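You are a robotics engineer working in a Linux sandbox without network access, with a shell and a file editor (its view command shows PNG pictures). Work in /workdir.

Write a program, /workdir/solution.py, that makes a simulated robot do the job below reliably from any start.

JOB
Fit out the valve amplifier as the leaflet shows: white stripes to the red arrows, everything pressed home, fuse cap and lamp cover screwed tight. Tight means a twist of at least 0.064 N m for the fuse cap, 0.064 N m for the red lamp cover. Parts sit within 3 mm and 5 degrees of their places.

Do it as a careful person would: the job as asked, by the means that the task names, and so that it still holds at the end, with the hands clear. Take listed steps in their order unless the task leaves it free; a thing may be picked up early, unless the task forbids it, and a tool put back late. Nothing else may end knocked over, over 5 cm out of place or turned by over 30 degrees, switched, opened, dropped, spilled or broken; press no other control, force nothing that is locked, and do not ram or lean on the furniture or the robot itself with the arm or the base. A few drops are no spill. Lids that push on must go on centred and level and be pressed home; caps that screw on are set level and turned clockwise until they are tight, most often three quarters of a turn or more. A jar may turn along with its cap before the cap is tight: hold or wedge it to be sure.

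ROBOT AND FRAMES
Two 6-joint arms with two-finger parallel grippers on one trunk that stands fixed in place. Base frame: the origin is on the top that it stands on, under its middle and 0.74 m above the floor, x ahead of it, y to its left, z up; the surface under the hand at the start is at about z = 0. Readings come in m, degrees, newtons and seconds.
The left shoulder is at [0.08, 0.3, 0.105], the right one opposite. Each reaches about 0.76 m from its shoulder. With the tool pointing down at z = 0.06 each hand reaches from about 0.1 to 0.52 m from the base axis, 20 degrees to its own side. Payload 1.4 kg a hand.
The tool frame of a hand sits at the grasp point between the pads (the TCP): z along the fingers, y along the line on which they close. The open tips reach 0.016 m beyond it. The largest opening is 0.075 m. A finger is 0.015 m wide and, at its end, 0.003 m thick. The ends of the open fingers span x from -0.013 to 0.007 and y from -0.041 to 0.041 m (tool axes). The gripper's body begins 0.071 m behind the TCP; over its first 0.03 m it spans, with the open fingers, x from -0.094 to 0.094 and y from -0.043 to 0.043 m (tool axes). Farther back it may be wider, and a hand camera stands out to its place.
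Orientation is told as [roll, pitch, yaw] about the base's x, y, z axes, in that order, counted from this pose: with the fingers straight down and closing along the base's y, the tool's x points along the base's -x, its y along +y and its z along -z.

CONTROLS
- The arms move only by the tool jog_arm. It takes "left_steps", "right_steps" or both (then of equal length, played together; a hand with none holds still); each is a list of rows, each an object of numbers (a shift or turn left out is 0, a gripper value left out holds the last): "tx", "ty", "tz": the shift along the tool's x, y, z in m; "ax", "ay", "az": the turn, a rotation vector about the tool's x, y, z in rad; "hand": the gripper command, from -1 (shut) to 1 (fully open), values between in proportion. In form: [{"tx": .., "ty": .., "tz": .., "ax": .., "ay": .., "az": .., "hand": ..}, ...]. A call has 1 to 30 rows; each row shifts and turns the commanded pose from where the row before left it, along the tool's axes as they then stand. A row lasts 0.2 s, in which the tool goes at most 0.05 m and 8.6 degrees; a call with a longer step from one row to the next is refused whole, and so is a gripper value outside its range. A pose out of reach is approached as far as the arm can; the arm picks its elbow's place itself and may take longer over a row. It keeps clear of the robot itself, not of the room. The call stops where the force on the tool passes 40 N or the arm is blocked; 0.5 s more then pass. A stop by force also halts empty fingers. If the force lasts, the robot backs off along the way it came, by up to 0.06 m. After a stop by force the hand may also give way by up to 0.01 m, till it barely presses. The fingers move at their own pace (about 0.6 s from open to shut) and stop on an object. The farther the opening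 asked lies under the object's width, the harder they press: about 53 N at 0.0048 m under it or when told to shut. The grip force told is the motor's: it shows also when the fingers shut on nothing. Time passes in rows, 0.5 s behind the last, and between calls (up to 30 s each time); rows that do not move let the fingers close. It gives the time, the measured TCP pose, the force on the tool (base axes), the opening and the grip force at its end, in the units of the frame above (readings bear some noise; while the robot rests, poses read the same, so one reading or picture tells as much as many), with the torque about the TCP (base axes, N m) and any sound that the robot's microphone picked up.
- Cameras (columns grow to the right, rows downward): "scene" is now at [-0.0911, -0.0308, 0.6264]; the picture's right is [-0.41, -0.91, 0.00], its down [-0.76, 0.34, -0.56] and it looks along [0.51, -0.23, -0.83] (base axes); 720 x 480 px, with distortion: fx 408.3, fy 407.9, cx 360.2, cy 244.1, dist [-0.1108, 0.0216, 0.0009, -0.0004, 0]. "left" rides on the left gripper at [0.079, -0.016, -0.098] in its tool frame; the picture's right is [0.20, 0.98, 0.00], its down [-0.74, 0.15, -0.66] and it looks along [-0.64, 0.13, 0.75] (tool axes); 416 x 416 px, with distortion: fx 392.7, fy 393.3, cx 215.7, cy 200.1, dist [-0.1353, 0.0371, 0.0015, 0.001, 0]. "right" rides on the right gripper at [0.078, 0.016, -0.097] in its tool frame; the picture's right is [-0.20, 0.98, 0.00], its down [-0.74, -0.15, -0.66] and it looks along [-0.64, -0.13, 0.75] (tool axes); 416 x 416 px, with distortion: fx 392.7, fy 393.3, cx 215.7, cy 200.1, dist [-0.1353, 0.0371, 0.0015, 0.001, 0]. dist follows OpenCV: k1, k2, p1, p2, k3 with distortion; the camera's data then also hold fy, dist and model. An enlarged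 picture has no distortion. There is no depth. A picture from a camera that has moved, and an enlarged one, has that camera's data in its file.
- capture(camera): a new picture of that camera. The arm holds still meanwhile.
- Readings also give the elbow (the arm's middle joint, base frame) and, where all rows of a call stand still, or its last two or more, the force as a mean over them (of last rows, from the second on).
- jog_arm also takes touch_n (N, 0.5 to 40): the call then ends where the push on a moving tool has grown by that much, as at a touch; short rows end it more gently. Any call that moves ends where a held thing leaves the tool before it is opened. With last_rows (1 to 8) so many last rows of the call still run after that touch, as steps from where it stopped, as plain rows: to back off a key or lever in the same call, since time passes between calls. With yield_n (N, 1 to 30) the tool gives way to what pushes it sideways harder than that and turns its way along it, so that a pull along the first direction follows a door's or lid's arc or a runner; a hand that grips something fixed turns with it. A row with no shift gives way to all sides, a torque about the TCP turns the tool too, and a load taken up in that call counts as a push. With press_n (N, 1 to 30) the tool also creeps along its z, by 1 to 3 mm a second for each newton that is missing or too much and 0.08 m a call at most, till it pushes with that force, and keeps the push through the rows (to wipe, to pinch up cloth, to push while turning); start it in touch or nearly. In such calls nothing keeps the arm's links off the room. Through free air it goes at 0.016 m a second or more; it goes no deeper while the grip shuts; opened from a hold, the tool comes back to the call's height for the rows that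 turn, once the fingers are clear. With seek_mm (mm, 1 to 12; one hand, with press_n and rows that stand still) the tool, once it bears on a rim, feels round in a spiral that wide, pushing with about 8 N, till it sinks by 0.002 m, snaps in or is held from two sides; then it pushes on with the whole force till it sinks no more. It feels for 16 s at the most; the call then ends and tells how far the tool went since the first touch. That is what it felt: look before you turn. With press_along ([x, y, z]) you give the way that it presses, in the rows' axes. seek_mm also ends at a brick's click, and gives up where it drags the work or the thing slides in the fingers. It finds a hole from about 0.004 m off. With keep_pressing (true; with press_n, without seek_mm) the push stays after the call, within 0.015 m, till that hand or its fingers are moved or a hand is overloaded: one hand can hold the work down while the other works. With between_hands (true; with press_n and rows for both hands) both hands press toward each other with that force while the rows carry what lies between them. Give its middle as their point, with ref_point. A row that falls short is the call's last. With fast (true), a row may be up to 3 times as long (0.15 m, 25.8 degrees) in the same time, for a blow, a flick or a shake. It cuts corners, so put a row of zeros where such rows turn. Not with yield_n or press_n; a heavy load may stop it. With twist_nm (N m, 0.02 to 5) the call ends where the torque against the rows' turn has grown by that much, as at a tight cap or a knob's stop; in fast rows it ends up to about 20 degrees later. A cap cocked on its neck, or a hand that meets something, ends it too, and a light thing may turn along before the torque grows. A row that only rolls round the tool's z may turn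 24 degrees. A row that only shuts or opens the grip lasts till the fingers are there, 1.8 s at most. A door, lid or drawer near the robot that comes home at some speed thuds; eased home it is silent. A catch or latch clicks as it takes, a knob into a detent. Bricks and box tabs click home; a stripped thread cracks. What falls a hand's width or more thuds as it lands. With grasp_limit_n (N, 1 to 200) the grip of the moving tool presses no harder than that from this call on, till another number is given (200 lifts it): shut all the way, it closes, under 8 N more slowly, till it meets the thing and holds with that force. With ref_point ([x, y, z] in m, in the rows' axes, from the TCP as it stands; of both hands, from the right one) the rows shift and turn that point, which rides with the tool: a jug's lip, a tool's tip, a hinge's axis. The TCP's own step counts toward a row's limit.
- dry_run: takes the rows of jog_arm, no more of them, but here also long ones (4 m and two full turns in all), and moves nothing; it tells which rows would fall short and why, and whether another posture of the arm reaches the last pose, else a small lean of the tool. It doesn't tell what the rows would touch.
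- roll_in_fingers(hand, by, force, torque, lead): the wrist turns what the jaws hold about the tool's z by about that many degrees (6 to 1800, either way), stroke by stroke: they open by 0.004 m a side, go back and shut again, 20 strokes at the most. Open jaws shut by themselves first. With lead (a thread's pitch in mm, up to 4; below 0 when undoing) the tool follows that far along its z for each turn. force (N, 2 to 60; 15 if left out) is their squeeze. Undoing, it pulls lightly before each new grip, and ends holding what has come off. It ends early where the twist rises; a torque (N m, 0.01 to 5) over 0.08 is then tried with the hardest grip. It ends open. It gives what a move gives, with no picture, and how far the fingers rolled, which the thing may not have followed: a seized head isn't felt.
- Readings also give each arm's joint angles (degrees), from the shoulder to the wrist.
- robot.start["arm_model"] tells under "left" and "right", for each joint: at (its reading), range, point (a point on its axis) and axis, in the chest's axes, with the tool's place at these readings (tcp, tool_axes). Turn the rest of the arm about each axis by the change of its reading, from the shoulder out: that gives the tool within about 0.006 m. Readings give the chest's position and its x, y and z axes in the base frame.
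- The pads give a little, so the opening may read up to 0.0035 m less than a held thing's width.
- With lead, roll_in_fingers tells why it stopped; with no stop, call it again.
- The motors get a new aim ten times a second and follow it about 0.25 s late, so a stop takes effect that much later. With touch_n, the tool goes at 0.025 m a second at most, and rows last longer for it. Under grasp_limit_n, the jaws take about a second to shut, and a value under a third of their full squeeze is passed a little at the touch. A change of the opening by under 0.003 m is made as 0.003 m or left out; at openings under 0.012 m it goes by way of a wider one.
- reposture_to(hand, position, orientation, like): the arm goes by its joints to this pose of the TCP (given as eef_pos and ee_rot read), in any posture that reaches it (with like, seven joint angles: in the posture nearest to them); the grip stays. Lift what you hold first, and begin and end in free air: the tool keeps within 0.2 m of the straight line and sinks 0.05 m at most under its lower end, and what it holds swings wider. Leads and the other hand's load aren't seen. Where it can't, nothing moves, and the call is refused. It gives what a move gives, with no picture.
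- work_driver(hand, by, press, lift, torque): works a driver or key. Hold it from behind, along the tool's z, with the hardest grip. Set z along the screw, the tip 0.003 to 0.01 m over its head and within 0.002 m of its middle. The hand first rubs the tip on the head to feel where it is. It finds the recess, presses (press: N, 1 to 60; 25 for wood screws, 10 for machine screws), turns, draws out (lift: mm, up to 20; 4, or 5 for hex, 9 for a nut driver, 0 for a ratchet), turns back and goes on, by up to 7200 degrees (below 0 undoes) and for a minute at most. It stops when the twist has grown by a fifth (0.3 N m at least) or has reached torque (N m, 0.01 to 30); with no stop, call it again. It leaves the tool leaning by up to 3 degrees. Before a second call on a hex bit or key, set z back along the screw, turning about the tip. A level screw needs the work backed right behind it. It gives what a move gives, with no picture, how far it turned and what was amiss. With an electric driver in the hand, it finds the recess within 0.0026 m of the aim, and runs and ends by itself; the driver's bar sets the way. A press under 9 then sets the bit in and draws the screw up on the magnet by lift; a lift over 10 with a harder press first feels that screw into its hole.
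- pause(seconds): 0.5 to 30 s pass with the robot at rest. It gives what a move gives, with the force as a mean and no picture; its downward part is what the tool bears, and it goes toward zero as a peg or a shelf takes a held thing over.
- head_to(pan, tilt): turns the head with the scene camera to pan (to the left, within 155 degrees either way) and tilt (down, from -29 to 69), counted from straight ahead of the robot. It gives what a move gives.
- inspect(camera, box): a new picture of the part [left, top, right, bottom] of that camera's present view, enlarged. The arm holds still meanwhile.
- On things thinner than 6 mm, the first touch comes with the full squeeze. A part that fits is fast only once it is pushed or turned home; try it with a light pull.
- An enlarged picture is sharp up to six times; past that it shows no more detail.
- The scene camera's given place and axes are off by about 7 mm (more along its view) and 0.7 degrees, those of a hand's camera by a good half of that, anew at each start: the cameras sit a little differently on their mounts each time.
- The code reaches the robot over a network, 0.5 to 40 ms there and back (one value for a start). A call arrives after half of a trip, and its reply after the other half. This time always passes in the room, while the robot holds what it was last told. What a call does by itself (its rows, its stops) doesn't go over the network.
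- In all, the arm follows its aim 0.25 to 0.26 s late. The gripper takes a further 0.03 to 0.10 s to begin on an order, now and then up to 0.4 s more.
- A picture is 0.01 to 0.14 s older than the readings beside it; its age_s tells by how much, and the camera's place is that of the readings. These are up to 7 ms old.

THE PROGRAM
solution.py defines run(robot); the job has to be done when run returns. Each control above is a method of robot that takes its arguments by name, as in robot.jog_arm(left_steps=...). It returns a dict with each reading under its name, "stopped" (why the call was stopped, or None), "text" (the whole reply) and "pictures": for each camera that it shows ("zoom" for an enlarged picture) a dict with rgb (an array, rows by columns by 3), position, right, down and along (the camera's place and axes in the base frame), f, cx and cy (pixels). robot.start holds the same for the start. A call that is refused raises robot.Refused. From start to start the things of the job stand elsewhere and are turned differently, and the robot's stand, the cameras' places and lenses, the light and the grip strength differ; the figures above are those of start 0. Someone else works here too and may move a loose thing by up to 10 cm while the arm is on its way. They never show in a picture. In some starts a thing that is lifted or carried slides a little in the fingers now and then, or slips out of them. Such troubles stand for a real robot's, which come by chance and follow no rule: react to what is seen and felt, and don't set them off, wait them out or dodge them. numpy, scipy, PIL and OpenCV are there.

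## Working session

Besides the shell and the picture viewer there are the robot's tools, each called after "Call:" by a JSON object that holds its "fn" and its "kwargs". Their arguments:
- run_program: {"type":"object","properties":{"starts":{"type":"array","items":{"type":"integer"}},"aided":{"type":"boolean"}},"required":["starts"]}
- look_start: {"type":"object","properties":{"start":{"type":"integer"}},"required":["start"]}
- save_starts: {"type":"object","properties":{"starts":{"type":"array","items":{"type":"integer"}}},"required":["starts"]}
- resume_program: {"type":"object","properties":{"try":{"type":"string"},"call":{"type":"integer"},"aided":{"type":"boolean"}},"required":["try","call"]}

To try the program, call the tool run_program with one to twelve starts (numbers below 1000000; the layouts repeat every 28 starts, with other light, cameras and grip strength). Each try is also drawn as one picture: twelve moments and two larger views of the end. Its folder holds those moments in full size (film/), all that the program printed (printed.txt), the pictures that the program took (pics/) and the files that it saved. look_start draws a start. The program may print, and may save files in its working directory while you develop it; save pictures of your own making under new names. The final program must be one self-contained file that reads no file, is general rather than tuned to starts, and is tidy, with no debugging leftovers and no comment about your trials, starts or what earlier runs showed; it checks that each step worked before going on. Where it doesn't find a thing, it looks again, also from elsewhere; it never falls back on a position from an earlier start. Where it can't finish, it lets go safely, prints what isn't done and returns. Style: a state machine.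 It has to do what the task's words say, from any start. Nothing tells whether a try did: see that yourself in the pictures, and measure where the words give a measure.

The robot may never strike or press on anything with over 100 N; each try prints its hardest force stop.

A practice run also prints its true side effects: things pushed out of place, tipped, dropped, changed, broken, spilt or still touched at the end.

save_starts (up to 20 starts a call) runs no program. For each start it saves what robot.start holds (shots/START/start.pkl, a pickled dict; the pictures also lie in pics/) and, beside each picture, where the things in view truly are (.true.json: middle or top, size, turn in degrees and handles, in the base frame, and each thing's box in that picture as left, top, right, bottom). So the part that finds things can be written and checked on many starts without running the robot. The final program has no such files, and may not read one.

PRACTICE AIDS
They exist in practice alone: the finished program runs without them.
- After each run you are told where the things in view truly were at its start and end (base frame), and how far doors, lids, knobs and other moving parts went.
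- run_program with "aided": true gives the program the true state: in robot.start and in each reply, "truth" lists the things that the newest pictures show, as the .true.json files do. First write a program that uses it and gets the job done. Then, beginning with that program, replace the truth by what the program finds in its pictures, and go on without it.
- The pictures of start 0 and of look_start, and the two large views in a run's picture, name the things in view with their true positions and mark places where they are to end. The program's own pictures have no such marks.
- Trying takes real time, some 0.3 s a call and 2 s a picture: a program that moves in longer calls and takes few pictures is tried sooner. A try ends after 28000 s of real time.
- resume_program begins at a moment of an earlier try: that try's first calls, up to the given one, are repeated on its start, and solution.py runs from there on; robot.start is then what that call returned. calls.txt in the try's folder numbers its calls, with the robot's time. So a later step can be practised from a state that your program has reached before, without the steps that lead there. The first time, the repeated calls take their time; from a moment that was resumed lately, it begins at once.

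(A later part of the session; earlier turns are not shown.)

View /tmp/a.png

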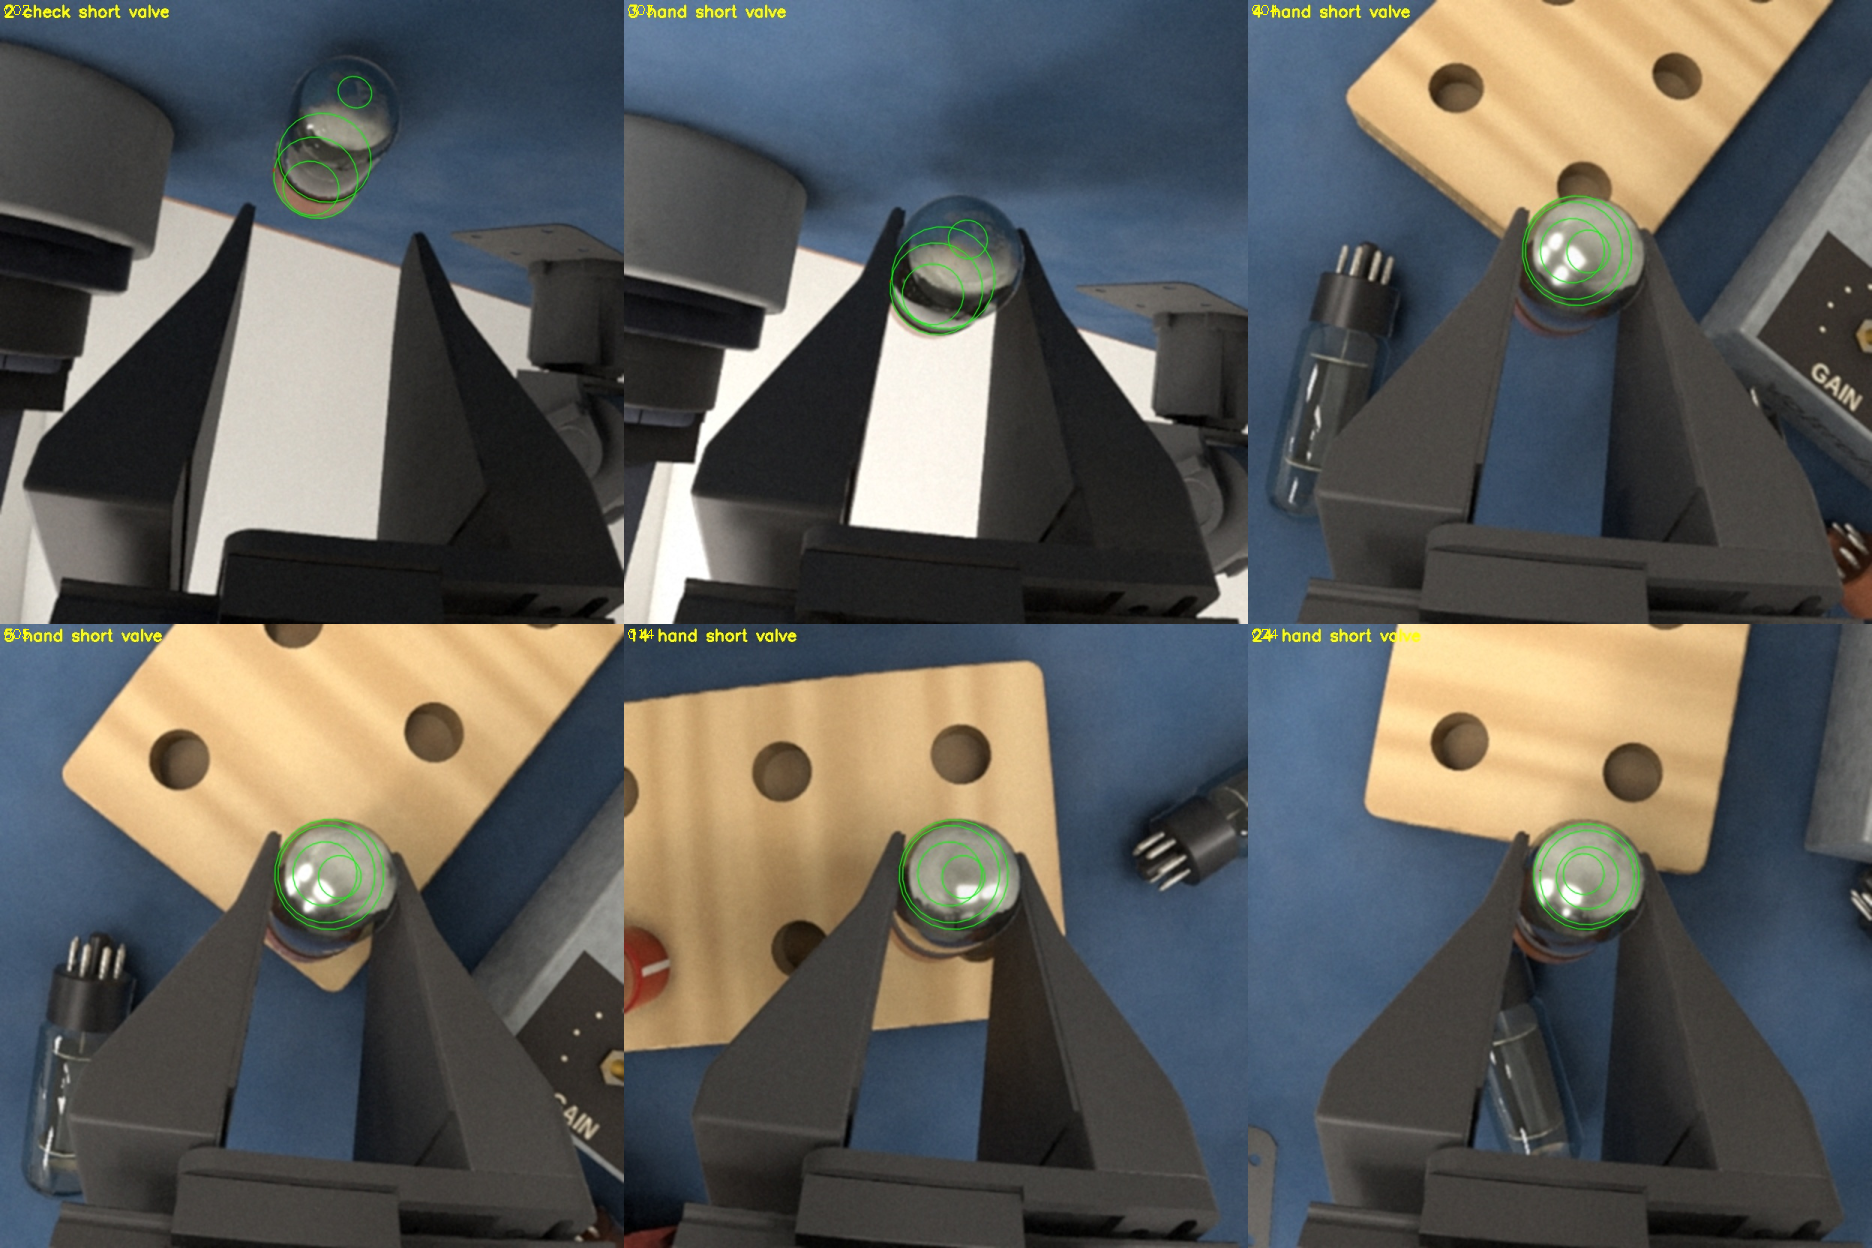

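```bash
cd /workdir; cut -c1-200 runs/024_start2/log.txt | grep -v "rack n" | head -190
```

```text
  40 prepare cpu 2.7 
  49 survey cpu 29.2 [('blue capacitor', 1), ('red lamp cover', 1), ('valve shield', 1)] unseen 805
  79 search cpu 1.5 [('blue capacitor', 1), ('red lamp cover', 1)] unseen 687
  87 search cpu 0.7 [('blue capacitor', 1), ('red lamp cover', 1)] unseen 640
  91 search cpu 0.6 [('blue capacitor', 1), ('red lamp cover', 1)] unseen 602
  94    GIVE UP blue capacitor [162.4 223.1  18.3]
  94 search cpu 2.1 [('red lamp cover', 1)] unseen 497
  94 search cpu 0.0 [('red lamp cover', 1)] unseen 497
  94 choose cpu 1.2 === tall valve at [ 50.8 256.8  56.5] stands 1 may_seat 1 cost 0.6 left
  99    check #1 q 0.46 moved [-1.4  4.9  1.2] stripe 1 or 1 err [-0.4  3.2 -0.3] tyaw -90/179 ttilt 0
 104    check #2 q 0.47 moved [-1.5 -4.1 -0.1] stripe 1 or 1 err [-2.5  0.6 -0.4] tyaw -90/179 ttilt 0
 104    level -0.4 -> [0.  0.  0.1]
 104 approach cpu 1.3 
 108    take w 30.8 miss [ 0.5 -0.2  0.6] F [ 0.9 -0.1  1.7] g 58.2
 109    inhand #3 q 0.48 reg 0 stripe 1 d [-0.7 -0.2 -0.2] [-0.2  0.2  0.5] foot [ 48.  257.9  28. ] err [-2.2  0.4  0. ] tyaw -90/180 ttilt 0
 109 grasp cpu 0.4 
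 112 carry cpu 0.4 -> SEAT [62. 96. 45.] toolz [ 13.6  -0.9 -99.1]
 112    inhand #4 q 0.45 reg 11 stripe 1 d [-0.5 -0.  -0.2] [-0.2  0.1  0.2] foot [64.7 97.  74.7] err [-0.3  0.1 -0.3] tyaw -90/-180 ttilt 0
 112    holder [61.9 96.4 55.5] d [-0.1  0.4  0. ]
 122    lower -> False foot [65.  97.2 58.7] aim [61.9 96.4 45. ]
 122    inhand #5 q 0.38 reg 8 stripe 1 d [ 0.3 -0.4  0.1] [-0.1 -0.   0.1] foot [65.5 97.5 59. ] err [-0.9 -0.2 -0. ] tyaw -90/-180 ttilt 1
 122    holder [61.8 96.  55.5] d [-0.1 -0.3  0. ]
 128    lower -> True foot [61.8 96.2 46.1] aim [61.8 96.  45. ]
 129    push 9 foot [61.6 96.6 44.9] F [-3.  -0.4  6.6]
 130    push 18 foot [61.5 96.8 43.9] F [ 2.1 -1.5 18.2]
 132    ! jog_arm heard: snap
 132    push 26 foot [61.1 97.2 42.2] F [-4.2  1.1 21.1]
 135 insert cpu 1.1 
 135    CONFIRM #6 tall valve q 0.46 d [-1.3 -0.2 -1.3] tilt 0.5 err [-0.6  0.4  0. ] tyaw -90/-180 ttilt 0 stripe 1 -0.5 TRUEYAW -90.0
 135 confirm cpu 0.2 
 135 choose cpu 0.6 === tall valve at [-179.7  334.5   16. ] stands 0 may_seat 1 cost 3.7 left
 138    check #7 q 0.41 moved [-1.9 -1.3 -1. ] stripe 0 or 1 err [-3.   1.4 -0.9] tyaw 171/81 ttilt 90
 142    check #8 q 0.32 moved [0.8 1.  1.8] stripe 0 or 1 err [-1.6  2.3  0.7] tyaw 171/80 ttilt 90
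 142 approach cpu 1.9 
 147    take w 30.0 miss [2.2 0.2 1.8] F [-1.1 -0.5  0.7] g 57.8
 148    inhand #9 q 0.41 reg 0 stripe 0 d [-0.8  0.4  0.5] [0.1 0.5 0. ] foot [-200.2  271.9   44.2] err [-1.7  1.3  0.6] tyaw 170/81 ttilt 90
 148 grasp cpu 0.5 
 152 carry cpu 0.2 -> lay [-196.9  427.5   16. ] toolz [   0.4   -0.2 -100. ]
 152    inhand #10 q 0.36 reg 0 stripe 0 d [-0.2 -0.2 -0.3] [-0.2 -0.1  0. ] foot [-197.3  427.    36.9] err [-1.9  2.4  2.3] tyaw -121/150 ttilt 90
 156 set_down cpu 0.5 
 156 choose cpu 0.5 === tall valve at [-240.2  452.6   16. ] stands 0 may_seat 1 cost 2.2 left
 159    check #11 q 0.33 moved [-0.8 -3.3 -2.4] stripe 0 or 1 err [-3.5  1.1 -0.7] tyaw -120/150 ttilt 90
 160    check #12 q 0.29 moved [0. 0. 0.] stripe 0 or 1 err [-3.5  1.1 -0.7] tyaw -120/150 ttilt 90
 160 TROUBLE in approach : the tall valve does not show from above the hold
 160 recover cpu 0.0 
 160 search cpu 0.0 [('red lamp cover', 1)] unseen 460
 160 choose cpu 0.5 === tall valve at [-241.   449.1   14.3] stands 0 may_seat 1 cost 3.8 left
 163    check #13 q 0.41 moved [1.  0.6 0.7] stripe 0 or 1 err [-2.5  1.7 -0.1] tyaw -120/150 ttilt 90
 169    check #14 q 0.39 moved [0.5 0.5 1.5] stripe 0 or 1 err [-2.1  2.   1.9] tyaw -120/150 ttilt 90
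 169 approach cpu 1.5 
 173    take w 29.7 miss [-0.5 -1.1  2.3] F [-1.4 -0.5  0.1] g 58.1
 174    inhand #15 q 0.41 reg 0 stripe 0 d [ 0.1 -0.3  0.4] [-0.5 -0.5  0. ] foot [-198.3  421.4   47.5] err [-3.   1.5  2. ] tyaw -120/150 ttilt 90
 174 grasp cpu 0.4 
 177 carry cpu 0.1 -> lay [-196.8  477.5   16. ] toolz [  -0.2   -0.7 -100. ]
 177    inhand #16 q 0.47 reg 0 stripe 0 d [ 0.4  0.2 -0.1] [-0.  -0.1  0. ] foot [-197.   474.    35.7] err [-2.2  2.5  2.2] tyaw -63/-151 ttilt 91
 181 set_down cpu 0.4 
 181 choose cpu 0.5 === tall valve at [-240.2  452.6   16. ] stands 0 may_seat 1 cost 2.2 left
 184    check #17 q 0.42 moved [-0.  -1.4 -0.4] stripe 0 or 1 err [-2.8  3.3  1. ] tyaw -60/-150 ttilt 90
 186    check #18 q 0.35 moved [ 0.1 -0.6  1.1] stripe 0 or 1 err [-2.7  2.7  1.3] tyaw -60/-150 ttilt 90
 186 approach cpu 1.4 
 191    take w 29.7 miss [0.9 0.4 0.2] F [-0.7 -1.   1.5] g 58.3
 192    inhand #19 q 0.45 reg 0 stripe 0 d [0.9 0.7 0.1] [-0.2 -0.6  0. ] foot [-218.5  462.2   39.2] err [-2.5  1.6  2.2] tyaw -59/-151 ttilt 90
 192 grasp cpu 0.3 
 197 carry cpu 0.7 -> hole [-76.5 319.7   8. ] toolz [  1.1  69.8 -71.6]
 197    inhand #20 q 0.66 reg 0 stripe 0 d [-0.3 -0.6 -0. ] [-0.5  0.1 -0. ] foot [-75.8 274.4  39.4] err [-0.6  1.5 -1.6] tyaw -106/179 ttilt 2
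 199    inhand #21 q 0.65 reg 0 stripe 0 d [ 0.2 -0.1 -0.1] [-0.  -0.1  0. ] foot [-76.8 320.   38.7] err [-1.3  1.9 -0.3] tyaw -107/179 ttilt 2
 205    push 4.0 foot [-76.9 315.2  10.6] F [0.9 1.8 1.2]
 206    slide [-0. -1.  0.] -> True foot [-77.1 316.6   8.6] aim [-75.2 321.3   8. ]
 208 set_down cpu 0.7 
 208 choose cpu 0.6 === tall valve at [-75.2 321.3  58. ] stands 1 may_seat 1 cost 0.5 left
 213    check #22 q 0.45 moved [-1.2 -4.1 -0.1] stripe 1 or 1 err [-1.7  1.1 -0.1] tyaw -106/163 ttilt 0
 213    level -0.1 -> [0. 0. 0.]
 213 approach cpu 0.4 
 218    take w 30.8 miss [-0.1 -1.   1.2] F [0.6 0.5 2. ] g 57.3
 219    inhand #23 q 0.44 reg 0 stripe 1 d [-0.2 -1.3  0.2] [-1.  -0.2  0.2] foot [-78.1 316.8  28.8] err [-1.3  0.8 -0.2] tyaw -106/164 ttilt 1
 219 grasp cpu 0.4 
 223 carry cpu 0.5 -> SEAT [62. 34. 45.] toolz [ 14.7  -1.9 -98.9]
 223    inhand #24 q 0.42 reg 8 stripe 1 d [-0.2  0.7 -0.1] [0.6 0.2 0. ] foot [60.8 33.9 72. ] err [-0.3  0.5 -1. ] tyaw -90/-180 ttilt 1
 223    holder [61.8 34.3 55.5] d [-0.2  0.3  0. ]
 229    lower -> True foot [62.6 34.7 45.7] aim [61.8 34.3 45. ]
 230    push 9 foot [62.3 34.2 44.8] F [ 8.  -2.4 10.1]
 232    push 18 foot [61.6 34.5 43.2] F [-6.4  2.7 13. ]
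 233    ! jog_arm heard: snap
 233    push 26 foot [61.3 34.9 41.1] F [ 0.6  0.8 23.3]
 237 insert cpu 0.5 
 237    CONFIRM #25 tall valve q 0.47 d [ 0.2 -0.4 -1.1] tilt 0.5 err [-0.7  0.3  0. ] tyaw -90/-180 ttilt 0 stripe 1 0.3 TRUEYAW -90.0
 237 confirm cpu 0.2 
 237 choose cpu 0.4 === rectifier valve at [-136.   393.1   17.4] stands 0 may_seat 1 cost 3.4 left
 241    check #26 q 0.57 moved [-1.5  3.   0.7] stripe 0 or 1 err [-1.   1.8  0.5] tyaw 93/-14 ttilt 85
 243    check #27 q 0.59 moved [-0.  -0.1  0.2] stripe 0 or 1 err [-1.   1.7  0.5] tyaw 93/-14 ttilt 85
 243    level 0.0 -> [ 0. -0. -0.]
 243 approach cpu 1.1 
 248    take w 37.3 miss [1.1 0.1 1. ] F [-1.5 -0.8  0.3] g 57.7
 249    inhand #28 q 0.58 reg 0 stripe 0 d [ 0.1 -0.2 -0.4] [-0.1 -0.2  0. ] foot [-177.2  416.4   43.5] err [-1.5  1.9  0.1] tyaw 95/-14 ttilt 85
 249 grasp cpu 0.4 
 253 carry cpu 0.1 -> hole [-77.1 317.5   8. ] toolz [ 59.9  61.4 -51.3]
 253    inhand #29 q 0.55 reg 0 stripe 0 d [-0.6 -0.4 -0.3] [-0.4  0.3 -0. ] foot [-82.1 316.9  36.9] err [-1.9  0.7  0.9] tyaw -134/151 ttilt 0
 254    inhand #30 q 0.58 reg 0 stripe 0 d [-0.1 -0.4  0.5] [-0.2  0.  -0. ] foot [-80.7 316.8  36.4] err [-1.4  0.9 -0.6] tyaw -135/150 ttilt 0
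 260    push 4.0 foot [-79.8 315.8   8.8] F [-0.8 -1.7 -0.8]
 261    slide [ 0.7  0.7 -0. ] -> True foot [-78.9 316.3   9.3] aim [-77.1 317.5   8. ]
 264 set_down cpu 0.8 
 264 choose cpu 0.4 === rectifier valve at [-77.1 317.5  64. ] stands 1 may_seat 1 cost 1.1 left
 268    check #31 q 0.55 moved [-0.9 -0.7  0.2] stripe 1 or 1 err [-2.3  1.9  1.2] tyaw -135/134 ttilt 0
 268    level 0.2 -> [-0. -0. -0.]
 268 approach cpu 0.4 
 272    take w 37.3 miss [-0.2 -0.7 -0.2] F [-0.1  1.2  2.3] g 58.1
 273    inhand #32 q 0.53 reg 0 stripe 1 d [-0.9 -1.5 -0.2] [-1.2  0.4  0.2] foot [-77.6 316.4  30.1] err [-1.7  2.1  1.1] tyaw -136/134 ttilt 1
 273 grasp cpu 0.4 
 277 carry cpu 0.4 -> SEAT [ 62. -32.  45.] toolz [ 26.9  -1.9 -96.3]
 277    inhand #33 q 0.55 reg 0 stripe 1 d [-0.2  0.   0.3] [-0.1  0.1 -0.1] foot [ 58.7 -30.6  73.4] err [-0.9  1.2  0.4] tyaw -90/180 ttilt 1
 277    holder [ 62.1 -29.9  55.5] d [0.1 2.1 0. ]
 283    lower -> False foot [ 62.9 -29.2  59. ] aim [ 62.1 -29.9  45. ]
 283    inhand #34 q 0.51 reg 0 stripe 1 d [ 0.  -0.2 -0. ] [ 0.  -0.1 -0.2] foot [ 62.9 -29.1  59. ] err [-1.1  0.3 -0. ] tyaw -90/180 ttilt 0
 283    holder [ 61.4 -30.8  55.5] d [-0.7 -0.9  0. ]
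 290    lower -> False foot [ 62.6 -30.1  59.1] aim [ 61.4 -30.8  45. ]
 290    inhand #35 q 0.53 reg 0 stripe 1 d [-0.2 -0.3 -0.1] [0.  0.  0.1] foot [ 62.8 -29.8  59. ] err [-1.   0.6 -0. ] tyaw -89/-180 ttilt 0
 290    holder [ 61.  -31.4  55.5] d [-0.3 -0.6  0. ]
 298    lower -> False foot [ 64.1 -32.7  58.8] aim [ 64.  -31.4  45. ]
 298    inhand #36 q 0.52 reg 0 stripe 1 d [0.6 0.7 0.2] [-0.1 -0.1  0.2] foot [ 63.5 -33.4  59. ] err [-1.4  0.2 -0. ] tyaw -89/-180 ttilt 0
 298    holder [ 61.1 -31.6  55.5] d [ 0.  -0.2  0. ]
 305    lower -> False foot [ 62.4 -29.3  59.1] aim [ 62.6 -29.   45. ]
 305    inhand #37 q 0.52 reg 0 stripe 1 d [-0.5 -0.4 -0.1] [-0.   0.  -0.2] foot [ 62.9 -28.9  59. ] err [-0.9  0.5 -0. ] tyaw -90/180 ttilt 0
 305    holder [ 61.4 -31.3  55.5] d [0.3 0.2 0. ]
 310    lower -> False foot [ 59.6 -29.8  59.1] aim [ 59.9 -28.7  45. ]
 310    inhand #38 q 0.51 reg 0 stripe 1 d [-0.2  0.2 -0.1] [ 0.1  0.  -0. ] foot [ 59.8 -30.   59. ] err [-1.3  0.7 -0. ] tyaw -90/180 ttilt 0
 310    holder [ 61.3 -31.3  55.5] d [-0.1  0.1  0. ]
 315    lower -> False foot [ 57.7 -32.9  59. ] aim [ 58.3 -31.3  45. ]
 315    inhand #39 q 0.50 reg 0 stripe 1 d [0.2 0.1 0. ] [-0.  -0.2  0.2] foot [ 57.5 -32.9  59. ] err [-1.2  0.7 -0. ] tyaw -90/-180 ttilt 0
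 315    holder [ 61.4 -31.5  55.5] d [ 0.  -0.2  0. ]
 319    lower -> False foot [ 60.3 -34.7  59. ] aim [ 59.9 -34.1  45. ]
 319    inhand #40 q 0.50 reg 0 stripe 1 d [ 0.  -0.2 -0. ] [-0.1 -0.  -0.1] foot [ 60.3 -34.5  59. ] err [-0.6  1.6 -0. ] tyaw -90/-180 ttilt 0
 319    holder [ 62.  -31.1  55.5] d [0.6 0.4 0. ]
 325    lower -> False foot [ 64.  -33.6  58.9] aim [ 63.5 -33.7  45. ]
 325    inhand #41 q 0.52 reg 0 stripe 1 d [0.1 0.1 0.1] [ 0. -0. -0.] foot [ 63.9 -33.6  59. ] err [-0.7  0.8 -0. ] tyaw -90/-180 ttilt 0
 325    holder [ 61.5 -31.5  55.5] d [-0.5 -0.4  0. ]
 325 TROUBLE in insert : the rectifier valve does not go in
 326 recover cpu 0.0 
 330 carry cpu 0.4 -> hole [-14.3 256.3   8. ] toolz [ 12.1 -24.2 -96.3]
 330    inhand #42 q 0.52 reg 19 stripe 1 d [ 0.6 -0.1 -0.2] [ 0.1  0.1 -0.5] foot [-14.5 256.7  42.7] err [-1.1 -0.1  0.7] tyaw -149/120 ttilt 1
 336    push 4.0 foot [-13.9 253.3  14.2] F [-1.5  1.  -1.4]
 337    slide [ 0.5 -0.9  0. ] -> True foot [-13.2 253.4   8.9] aim [-13.3 254.6   8. ]
 340 set_down cpu 0.4 
 340 choose cpu 0.3 === rectifier valve at [-13.3 254.6  64. ] stands 1 may_seat 1 cost 1.7 left
 342    check #43 q 0.61 moved [0.4 0.1 0.4] stripe 1 or 1 err [-0.5  1.4  1.4] tyaw -149/122 ttilt 0
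 342    level 0.4 -> [ 0. -0. -0.]
 342 approach cpu 0.3 
 346    take w 37.3 miss [-0.4  0.5  1.4] F [-0.4  0.1  0.5] g 58.3
 347    inhand #44 q 0.52 reg 0 stripe 1 d [-0.6  0.7  0.1] [ 0.4  0.6 -1.1] foot [-15.2 253.5  30.8] err [-1.2  0.8  0.7] tyaw -149/121 ttilt 0
 347 grasp cpu 0.3 
 351 carry cpu 0.5 -> SEAT [ 62. -32.  45.] toolz [ 23.4 -12.5 -96.4]
 351    inhand #45 q 0.52 reg 0 stripe 1 d [-0.4 -0.3 -0.3] [-0.1  0.1  0.2] foot [ 58.7 -30.8  73.9] err [-1.1  1.   0.9] tyaw -91/-180 ttilt 1
 351    holder [ 62.1 -31.2  55.5] d [0.1 0.8 0. ]
 361    lower -> True foot [ 62.3 -31.2  46.7] aim [ 62.1 -31.2  45. ]
 362    push 9 foot [ 60.8 -31.5  45.6] F [-1.1  0.6  7.2]
 363    push 18 foot [ 60.  -30.9  43.8] F [-5.   3.3 13.1]
 365    ! jog_arm heard: snap
 365    push 26 foot [ 57.4 -30.   40.2] F [ 0.9  1.1 22.2]
 368 insert cpu 0.3 
 368    CONFIRM #46 rectifier valve q 0.56 d [-1.1 -0.7 -1. ] tilt 0.4 err [-0.4  0.8  1. ] tyaw -90/-180 ttilt 0 stripe 1 0.0 TRUEYAW -90.0
 368 confirm cpu 0.1 
 368 choose cpu 2.4 === blue capacitor at [128.3 177.8  16.3] stands 0 may_seat 1 cost 4.3 left
 375    check #47 q 0.72 moved [ 0.8 -0.1  1.9] stripe 0 or 1 err [-0.5  0.8  1.3] tyaw 152/61 ttilt 90
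 378    check #48 q 0.67 moved [-0.1 -1.7 -0.5] stripe 0 or 1 err [-1.  -0.7  0.5] tyaw 152/62 ttilt 90
 378    level 0.5 -> [-0.   0.  -0.1]
 378 approach cpu 0.9 
 383    take w 32.1 miss [-0.5 -0.1  0.9] F [-1.4 -0.1  0. ] g 57.5
 384    inhand #49 q 0.53 reg 0 stripe 0 d [-0.3 -0.5  0.1] [ 0.1 -0.  -0. ] foot [107.2 141.   47.3] err [-1.   0.1  0.9] tyaw 150/62 ttilt 90
 384 grasp cpu 0.3 
 387 carry cpu 0.2 -> lay [  5.1 366.5  17. ] toolz [  -0.2    1.  -100. ]
 387    inhand #50 q 0.41 reg 0 stripe 0 d [-0.1 -0.2  0. ] [ 0.1 -0.1 -0. ] foot [  2.6 365.2  42.1] err [-1.   1.9  0.3] tyaw -151/119 ttilt 90
 388    inhand #51 q 0.42 reg 0 stripe 0 d [ 0.4 -0.2 -0.1] [-0.  -0.1  0. ] foot [  3.3 364.6  39.1] err [-0.3  1.3  1. ] tyaw -153/120 ttilt 90
 393 set_down cpu 0.6 
 393 choose cpu 2.2 === blue capacitor at [-15.3 402.   17. ] stands 0 may_seat 1 cost 2.2 left
 397    check #52 q 0.43 moved [-3.  -1.6  1. ] stripe 0 or 1 err [-1.5  1.6  1.3] tyaw -150/120 ttilt 90
 398    check #53 q 0.67 moved [ 0.8  0.3 -0.6] stripe 0 or 1 err [-1.3  1.6  1.3] tyaw -150/120 ttilt 90
 398    level 1.3 -> [-0.1  0.1 -0.2]
 398 approach cpu 0.6 
 401    take w 31.9 miss [ 1.   0.4 -0.5] F [1.2 1.5 1.3] g 57.8
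 403    inhand #54 q 0.69 reg 0 stripe 0 d [ 0.1 -1.4  0.3] [-0.6 -0.4  0. ] foot [ -6.4 382.3  43. ] err [-2.2  1.9  0.4] tyaw -149/120 ttilt 90
 403 grasp cpu 0.2 
 405    ! jog_arm stopped in row 6 (left hand): the held thing left the tool; the commanded pose is now the measured one
 405 TROUBLE in carry : the left arm did not get through its move: stopped in row 6 (left hand): the held thing left the tool; the commanded pose is now the measured one
 405    GIVE UP blue capacitor [-26.7 417.9  44.4]
 407 recover cpu 0.0 
 410 search cpu 0.8 [('red lamp cover', 1)] unseen 457
 410 search cpu 0.0 [('red lamp cover', 1)] unseen 457
 410 choose cpu 2.9 === blue capacitor at [172.2 251.5  17.2] stands 0 may_seat 1 cost 9.2 left
 416    check #55 q 0.49 moved [ 1.2 -0.5  0.1] stripe 0 or 1 err [-0.6  0.2  0.2] tyaw -17/-108 ttilt 90
 420    check #56 q 0.84 moved [-1.3 -0.2 -0.1] stripe 0 or 1 err [-1.6 -0.1  0.2] tyaw -17/-108 ttilt 90
 420    level 0.2 -> [-0.  0. -0.]
```

```bash
cd /workdir; cut -c1-190 runs/024_start4/log.txt | grep -v "rack n" | sed -n 1,150p
```

```text
  40 prepare cpu 2.9 
  48 survey cpu 25.1 [('blue capacitor', 1), ('cream knob', 1), ('pilot bulb', 1), ('fuse cap', 1)] unseen 748
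  75 search cpu 1.1 [('blue capacitor', 1), ('pilot bulb', 1), ('fuse cap', 1)] unseen 680
  82 search cpu 2.2 [('pilot bulb', 1), ('fuse cap', 1)] unseen 581
  90 search cpu 0.8 [('pilot bulb', 1), ('fuse cap', 1)] unseen 542
  97 search cpu 1.2 [('fuse cap', 1)] unseen 429
 103 search cpu 0.6 [('fuse cap', 1)] unseen 357
 108 search cpu 0.9 [] unseen 334
 108 search cpu 0.0 [] unseen 334
 108 choose cpu 0.4 === white fuse at [ -73.2 -262.7   23.9] stands 1 may_seat 1 cost 0.7 right
 111    check #1 q 0.71 moved [-1.5  0.4 -0.5] stripe 0 or 1 err [-2.2 -2.5 -0.6] tyaw -92/-0 ttilt 0
 117    check #2 q 0.72 moved [-0.1  0.2 -0.6] stripe 0 or 1 err [-2.3 -2.2 -1.2] tyaw -92/-0 ttilt 0
 117    level -1.2 -> [ 0.1 -0.   0.1]
 117 approach cpu 1.2 
 121    take w 4.8 miss [-1.1  1.5  1.9] F [-1.4  0.1 -1.3] g 57.6
 122    inhand #3 q 0.78 reg 0 stripe 0 d [ 1.1 -0.1  0.2] [-0.1 -0.7  0. ] foot [ -75.  -261.1   29.3] err [-1.5 -2.  -0.7] tyaw -92/-0 ttilt 0
 122 grasp cpu 0.4 
 125 carry cpu 0.2 -> SEAT [-63.7 -86.   63. ] toolz [ 13.1  -2.2 -99.1]
 125    inhand #4 q 0.70 reg 21 stripe 0 d [-0.   0.7 -0.4] [ 0.  -0.1 -0. ] foot [-62.3 -86.7 102.2] err [ 1.  -0.9 -0.8] tyaw -139/-47 ttilt 1
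 125    holder [-63.5 -86.1  55.5] d [ 0.2 -0.1  0. ]
 131    push 4.0 foot [-63.6 -87.4  69.9] F [-0.8 -1.  -0.8]
 132    slide [ 1.  -0.3  0. ] -> True foot [-63.6 -86.7  64.2] aim [-63.5 -86.1  63. ]
 135 insert cpu 0.5 
 135    CONFIRM #5 white fuse q 0.41 d [-0.1  0.3 -0.3] tilt 0.2 err [-0.  -0.1  6. ] tyaw -139/-47 ttilt 0 
 135 confirm cpu 0.3 
 135 choose cpu 0.7 === pilot bulb at [132.5 -53.3  12.2] stands 1 may_seat 1 cost 0.8 right
 138    check #6 q 0.26 moved [0. 0. 0.] stripe 0 or 1 err [ 0.5 16.7 -0.8] tyaw -55/180 ttilt 0
 138    GIVE UP pilot bulb [132.5 -53.3  12.2]
 138 TROUBLE in approach : no pilot bulb shows where it was expected
 138 recover cpu 0.0 
 138 search cpu 0.0 [] unseen 342
 138 choose cpu 0.6 === pilot bulb at [132.2 -69.3  11.8] stands 1 may_seat 1 cost 0.8 right
 140    check #7 q 0.75 moved [ 0.5 -0.4 -0.3] stripe 0 or 1 err [ 0.2  0.3 -1.5] tyaw -55/-180 ttilt 0
 142    check #8 q 0.89 moved [-1.2 -0.6  0.9] stripe 0 or 1 err [-1.  -0.5 -0.6] tyaw -55/-180 ttilt 0
 142    level -0.6 -> [0.  0.  0.1]
 142 approach cpu 1.0 
 146    take w 7.6 miss [-0.3 -0.5  0.5] F [0.6 1.2 1.4] g 58.0
 147    inhand #9 q 0.78 reg 0 stripe 0 d [-1.8 -0.  -1.2] [1.2 2.5 0. ] foot [128.3 -72.6  27.1] err [ 0.3 -0.2 -2. ] tyaw -56/-180 ttilt 1
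 147 grasp cpu 0.4 
 151 carry cpu 0.6 -> SEAT [ -63.7 -148.    57. ] toolz [  1.4   8.2 -99.7]
 151    inhand #10 q 0.73 reg 8 stripe 0 d [-0.4  0.7  0.6] [0.4 0.1 0. ] foot [ -63.6 -149.4   90.8] err [-0.2  0.6 -1.2] tyaw 32/-92 ttilt 4
 151    holder [ -64.2 -147.6   55.5] d [-0.5  0.5  0. ]
 157    push 4.0 foot [ -65.3 -146.    60.9] F [4.5 2.2 1.6]
 158    slide [ 0.3  1.  -0. ] -> True foot [ -64.8 -146.1   57.5] aim [ -64.2 -147.6   57. ]
 161 insert cpu 0.4 
 161    CONFIRM #11 pilot bulb q 0.83 d [ 0.3 -0.1  0.5] tilt 2.2 err [-0.7  0.5  0. ] tyaw 32/-92 ttilt 0 
 161 confirm cpu 0.2 
 161 choose cpu 2.6 === fuse cap at [-216.6 -316.6    8.6] stands 1 may_seat 1 cost 9.5 right
 168    check #12 q 0.86 moved [-4.3  2.  -0.3] stripe 0 or 1 err [-6.5 -3.5 -0.8] tyaw -87/180 ttilt 0
 173    check #13 q 0.68 moved [0.7 0.6 2.2] stripe 0 or 1 err [-5.7 -2.8  1.4] tyaw -87/180 ttilt 0
 173    level 1.4 -> [ 0.2 -0.1 -0.2]
 173 approach cpu 5.0 
 178    take w 18.2 miss [ 1.3 -0.7  0.9] F [ 0.9 -0.7  0.5] g 58.0
 179    inhand #14 q 0.72 reg 0 stripe 0 d [-0.2  0.6 -0.1] [0.7 0.4 0. ] foot [-204.6 -321.1   30.5] err [-4.  -1.8  0.5] tyaw -87/180 ttilt 1
 179 grasp cpu 0.3 
 186 carry cpu 1.0 -> stand [-145.6  133.4    0. ] toolz [ 48.9 -13.7 -86.1]
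 186    inhand #15 q 0.87 reg 0 stripe 0 d [ 0.8 -0.1 -0.4] [ 0.5 -0.1 -0. ] foot [-145.5  135.3   22.8] err [-2.   2.2  2.8] tyaw 94/1 ttilt 1
 190 set_down cpu 0.3 
 190 choose cpu 0.8 === fuse cap at [-145.6  133.4    9. ] stands 1 may_seat 1 cost 0.8 right
 193    check #16 q 0.85 moved [0.1 2.9 1.2] stripe 0 or 1 err [-1.9  5.2  1.2] tyaw 94/1 ttilt 0
 193    level 1.2 -> [-0.  -0.1 -0.2]
 193 approach cpu 0.3 
 196    take w 18.4 miss [ 1.4 -0.2 -0.1] F [-0.1 -1.9  0.5] g 58.2
 198    inhand #17 q 0.83 reg 0 stripe 0 d [0.9 1.2 2.3] [ 0.2 -0.3 -0. ] foot [-146.   132.3   35.2] err [-1.3  4.3  2.2] tyaw 91/1 ttilt 1
 198 grasp cpu 0.3 
 201 carry cpu 0.2 -> SEAT [-63.7 -86.   78. ] toolz [ 12.9   0.9 -99.2]
 201    inhand #18 q 0.73 reg 24 stripe 0 d [-0.6 -0.3 -0.6] [-0.  -0.2  0. ] foot [-63.6 -82.8 106.9] err [ 1.9 -0.8 -1.1] tyaw -16/-106 ttilt 0
 201    holder [-63.6 -86.   55.5] d [0.1 0.  0. ]
 210    lower -> True foot [-63.6 -85.9  78.9] aim [-63.6 -86.   78. ]
 213 insert cpu 0.4 
 213    CONFIRM #19 fuse cap q 0.62 d [ 1.  -0.  -0.8] tilt 0.4 err [-0.1  0.   0. ] tyaw -12/-106 ttilt 0 
 213 confirm cpu 0.2 
 213 choose cpu 0.0 
 216    CONFIRM #20 fuse cap q 0.53 d [ 0.3 -0.1 -0.4] tilt 1.0 err [-0.1  0.   0. ] tyaw -12/-106 ttilt 0 
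 229    stroke of 20 at 19 T [-9. -2.  7.] F [1.6 0.9 1.7] w 0.0186 z 98.4
 238    stroke of 20 at 19 T [ -6. -10.  10.] F [2.4 1.1 2.3] w 0.0192 z 99.1
 248    stroke of 20 at 19 T [-17.   4.   7.] F [4.5 3.8 3.6] w 0.0192 z 98.2
 259    stroke of 20 at 19 T [-8.  5. 12.] F [5.4 3.9 1.9] w 0.0188 z 98.2
 269    stroke of 20 at 19 T [ 2. -1. 10.] F [-2.7 -1.9  0. ] w 0.019 z 98.2
 279    stroke of 20 at 19 T [13. -4.  7.] F [ 2.6 -0.4 -0.2] w 0.0192 z 98.5
 289    stroke of 20 at 19 T [-7.  9.  8.] F [2.3 1.  2.6] w 0.0188 z 98.3
 299    stroke of 20 at 19 T [13. -9. 24.] F [-1.5 -1.5  0.4] w 0.0192 z 98.2
 309    stroke of 20 at 19 T [-6. -5. 20.] F [-1.4 -0.6  0.2] w 0.0192 z 98.0
 319    stroke of 20 at 19 T [ 8. -7. 21.] F [3.5 1.6 3. ] w 0.0192 z 97.2
 323 TROUBLE in fasten : the fuse cap does not get tight
 325 recover cpu 0.0 
 325 choose cpu 0.0 
 327    CONFIRM #21 fuse cap q 0.60 d [-0.9  0.3 -3.8] tilt 0.6 err [-0.1  0.   3. ] tyaw -12/-106 ttilt 0 
 339    stroke of 20 at 19 T [-1.  8. 18.] F [3.8 1.6 1.8] w 0.0186 z 97.1
 349    stroke of 20 at 19 T [ 7. 14. 24.] F [6.1 2.  3. ] w 0.0186 z 97.5
 360    stroke of 20 at 19 T [ 0.  0. 13.] F [2.3 0.3 0.9] w 0.0186 z 96.7
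 370    ! jog_arm stopped in row 18 (right hand): the held thing left the tool; the commanded pose is now the measured one
 370 TROUBLE in fasten : the right arm did not get through its move: stopped in row 18 (right hand): the held thing left the tool; the commanded pose is now the measured one
 372 recover cpu 0.0 
 372 choose cpu 0.0 
 374    CONFIRM #22 fuse cap q 0.62 d [ 0.4  0.6 -3.9] tilt 0.3 err [-0.1  0.   3. ] tyaw -12/-106 ttilt 0 
 385    stroke of 18 at 17 T [-4.  6. 24.] F [6.  0.4 2.4] w 0.019 z 97.4
 394    stroke of 18 at 17 T [-8. -1. 25.] F [3.1 0.8 2. ] w 0.019 z 98.0
 403    stroke of 18 at 17 T [-7. -9. 25.] F [-2.1 -3.7  0.5] w 0.019 z 98.2
 413    stroke of 18 at 17 T [-5. -1. 19.] F [2.7 1.1 2.7] w 0.019 z 98.7
 423    stroke of 18 at 17 T [-7.  5. 13.] F [4.9 1.4 2.2] w 0.019 z 98.7
 432    stroke of 18 at 17 T [ -6. -10.  24.] F [3.3 1.6 3.5] w 0.019 z 98.4
 442    stroke of 18 at 17 T [ 1.  3. 29.] F [ 4.6 -0.2  2.9] w 0.019 z 98.3
 452    stroke of 18 at 17 T [-6. -9. 20.] F [-1.5 -1.8 -0.1] w 0.019 z 99.2
 461    ! jog_arm stopped in row 18 (right hand): the held thing left the tool; the commanded pose is now the measured one
 461 TROUBLE in fasten : the right arm did not get through its move: stopped in row 18 (right hand): the held thing left the tool; the commanded pose is now the measured one
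 463 recover cpu 0.0 
 463 choose cpu 0.0 
 467    CONFIRM #23 fuse cap q 0.56 d [ 0.9  0.1 -4.2] tilt 0.0 err [-0.1  0.   3. ] tyaw -12/-106 ttilt 0 
 476    stroke of 12 at 11 T [-10.  -6.  23.] F [2.6 0.8 2.7] w 0.0188 z 97.9
 483    stroke of 12 at 11 T [-14.  10.  24.] F [4.5 2.1 3.2] w 0.0188 z 98.8
 491    stroke of 12 at 11 T [ 2. -6. 25.] F [-1.4 -2.3 -0.5] w 0.019 z 99.1
 498    stroke of 12 at 11 T [-7. -6. 22.] F [0.5 0.6 3.7] w 0.019 z 99.3
 506    stroke of 12 at 11 T [-3. 10. 22.] F [5.3 1.2 3.8] w 0.019 z 99.1
 514    stroke of 12 at 11 T [-10.  -6.  20.] F [3.1 0.1 4.2] w 0.019 z 99.3
 522    stroke of 12 at 11 T [-5. -1. 25.] F [ 1.  -1.   0.2] w 0.019 z 99.9
 530    stroke of 12 at 11 T [ 0. -6. 24.] F [5.3 0.  2.8] w 0.019 z 100.1
 537    stroke of 12 at 11 T [-8.  0. 25.] F [3.2 0.4 3.9] w 0.019 z 99.9
 545    stroke of 12 at 11 T [ 2. 10. 29.] F [5.9 0.5 4.2] w 0.019 z 100.2
 554    stroke of 12 at 11 T [-12.   2.  20.] F [ 1.2 -0.1  1.4] w 0.0188 z 100.1
 563    stroke of 12 at 11 T [-5. 11. 14.] F [ 0.7 -0.1  1. ] w 0.0188 z 100.4
 571    stroke of 12 at 11 T [ 1. -1. 26.] F [4.5 1.1 2.2] w 0.019 z 101.3
 579    stroke of 12 at 11 T [ 0. -4. 24.] F [-1.7 -2.7  0. ] w 0.019 z 100.6
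 586    stroke of 12 at 11 T [ 1. -7. 24.] F [ 2.7 -0.5  2.5] w 0.019 z 101.3
 594    stroke of 12 at 11 T [ 5. -4. 25.] F [ 3.5 -1.4  5.9] w 0.019 z 101.5
 602    stroke of 12 at 11 T [-2. -9. 19.] F [1.4 0.5 2. ] w 0.019 z 101.1
 605 TROUBLE in fasten : the fuse cap does not get tight
 607 recover cpu 0.0 
 607 TIME LIMIT
 609 finish cpu 0.0 
 609 END real 1300 cpu 58
```

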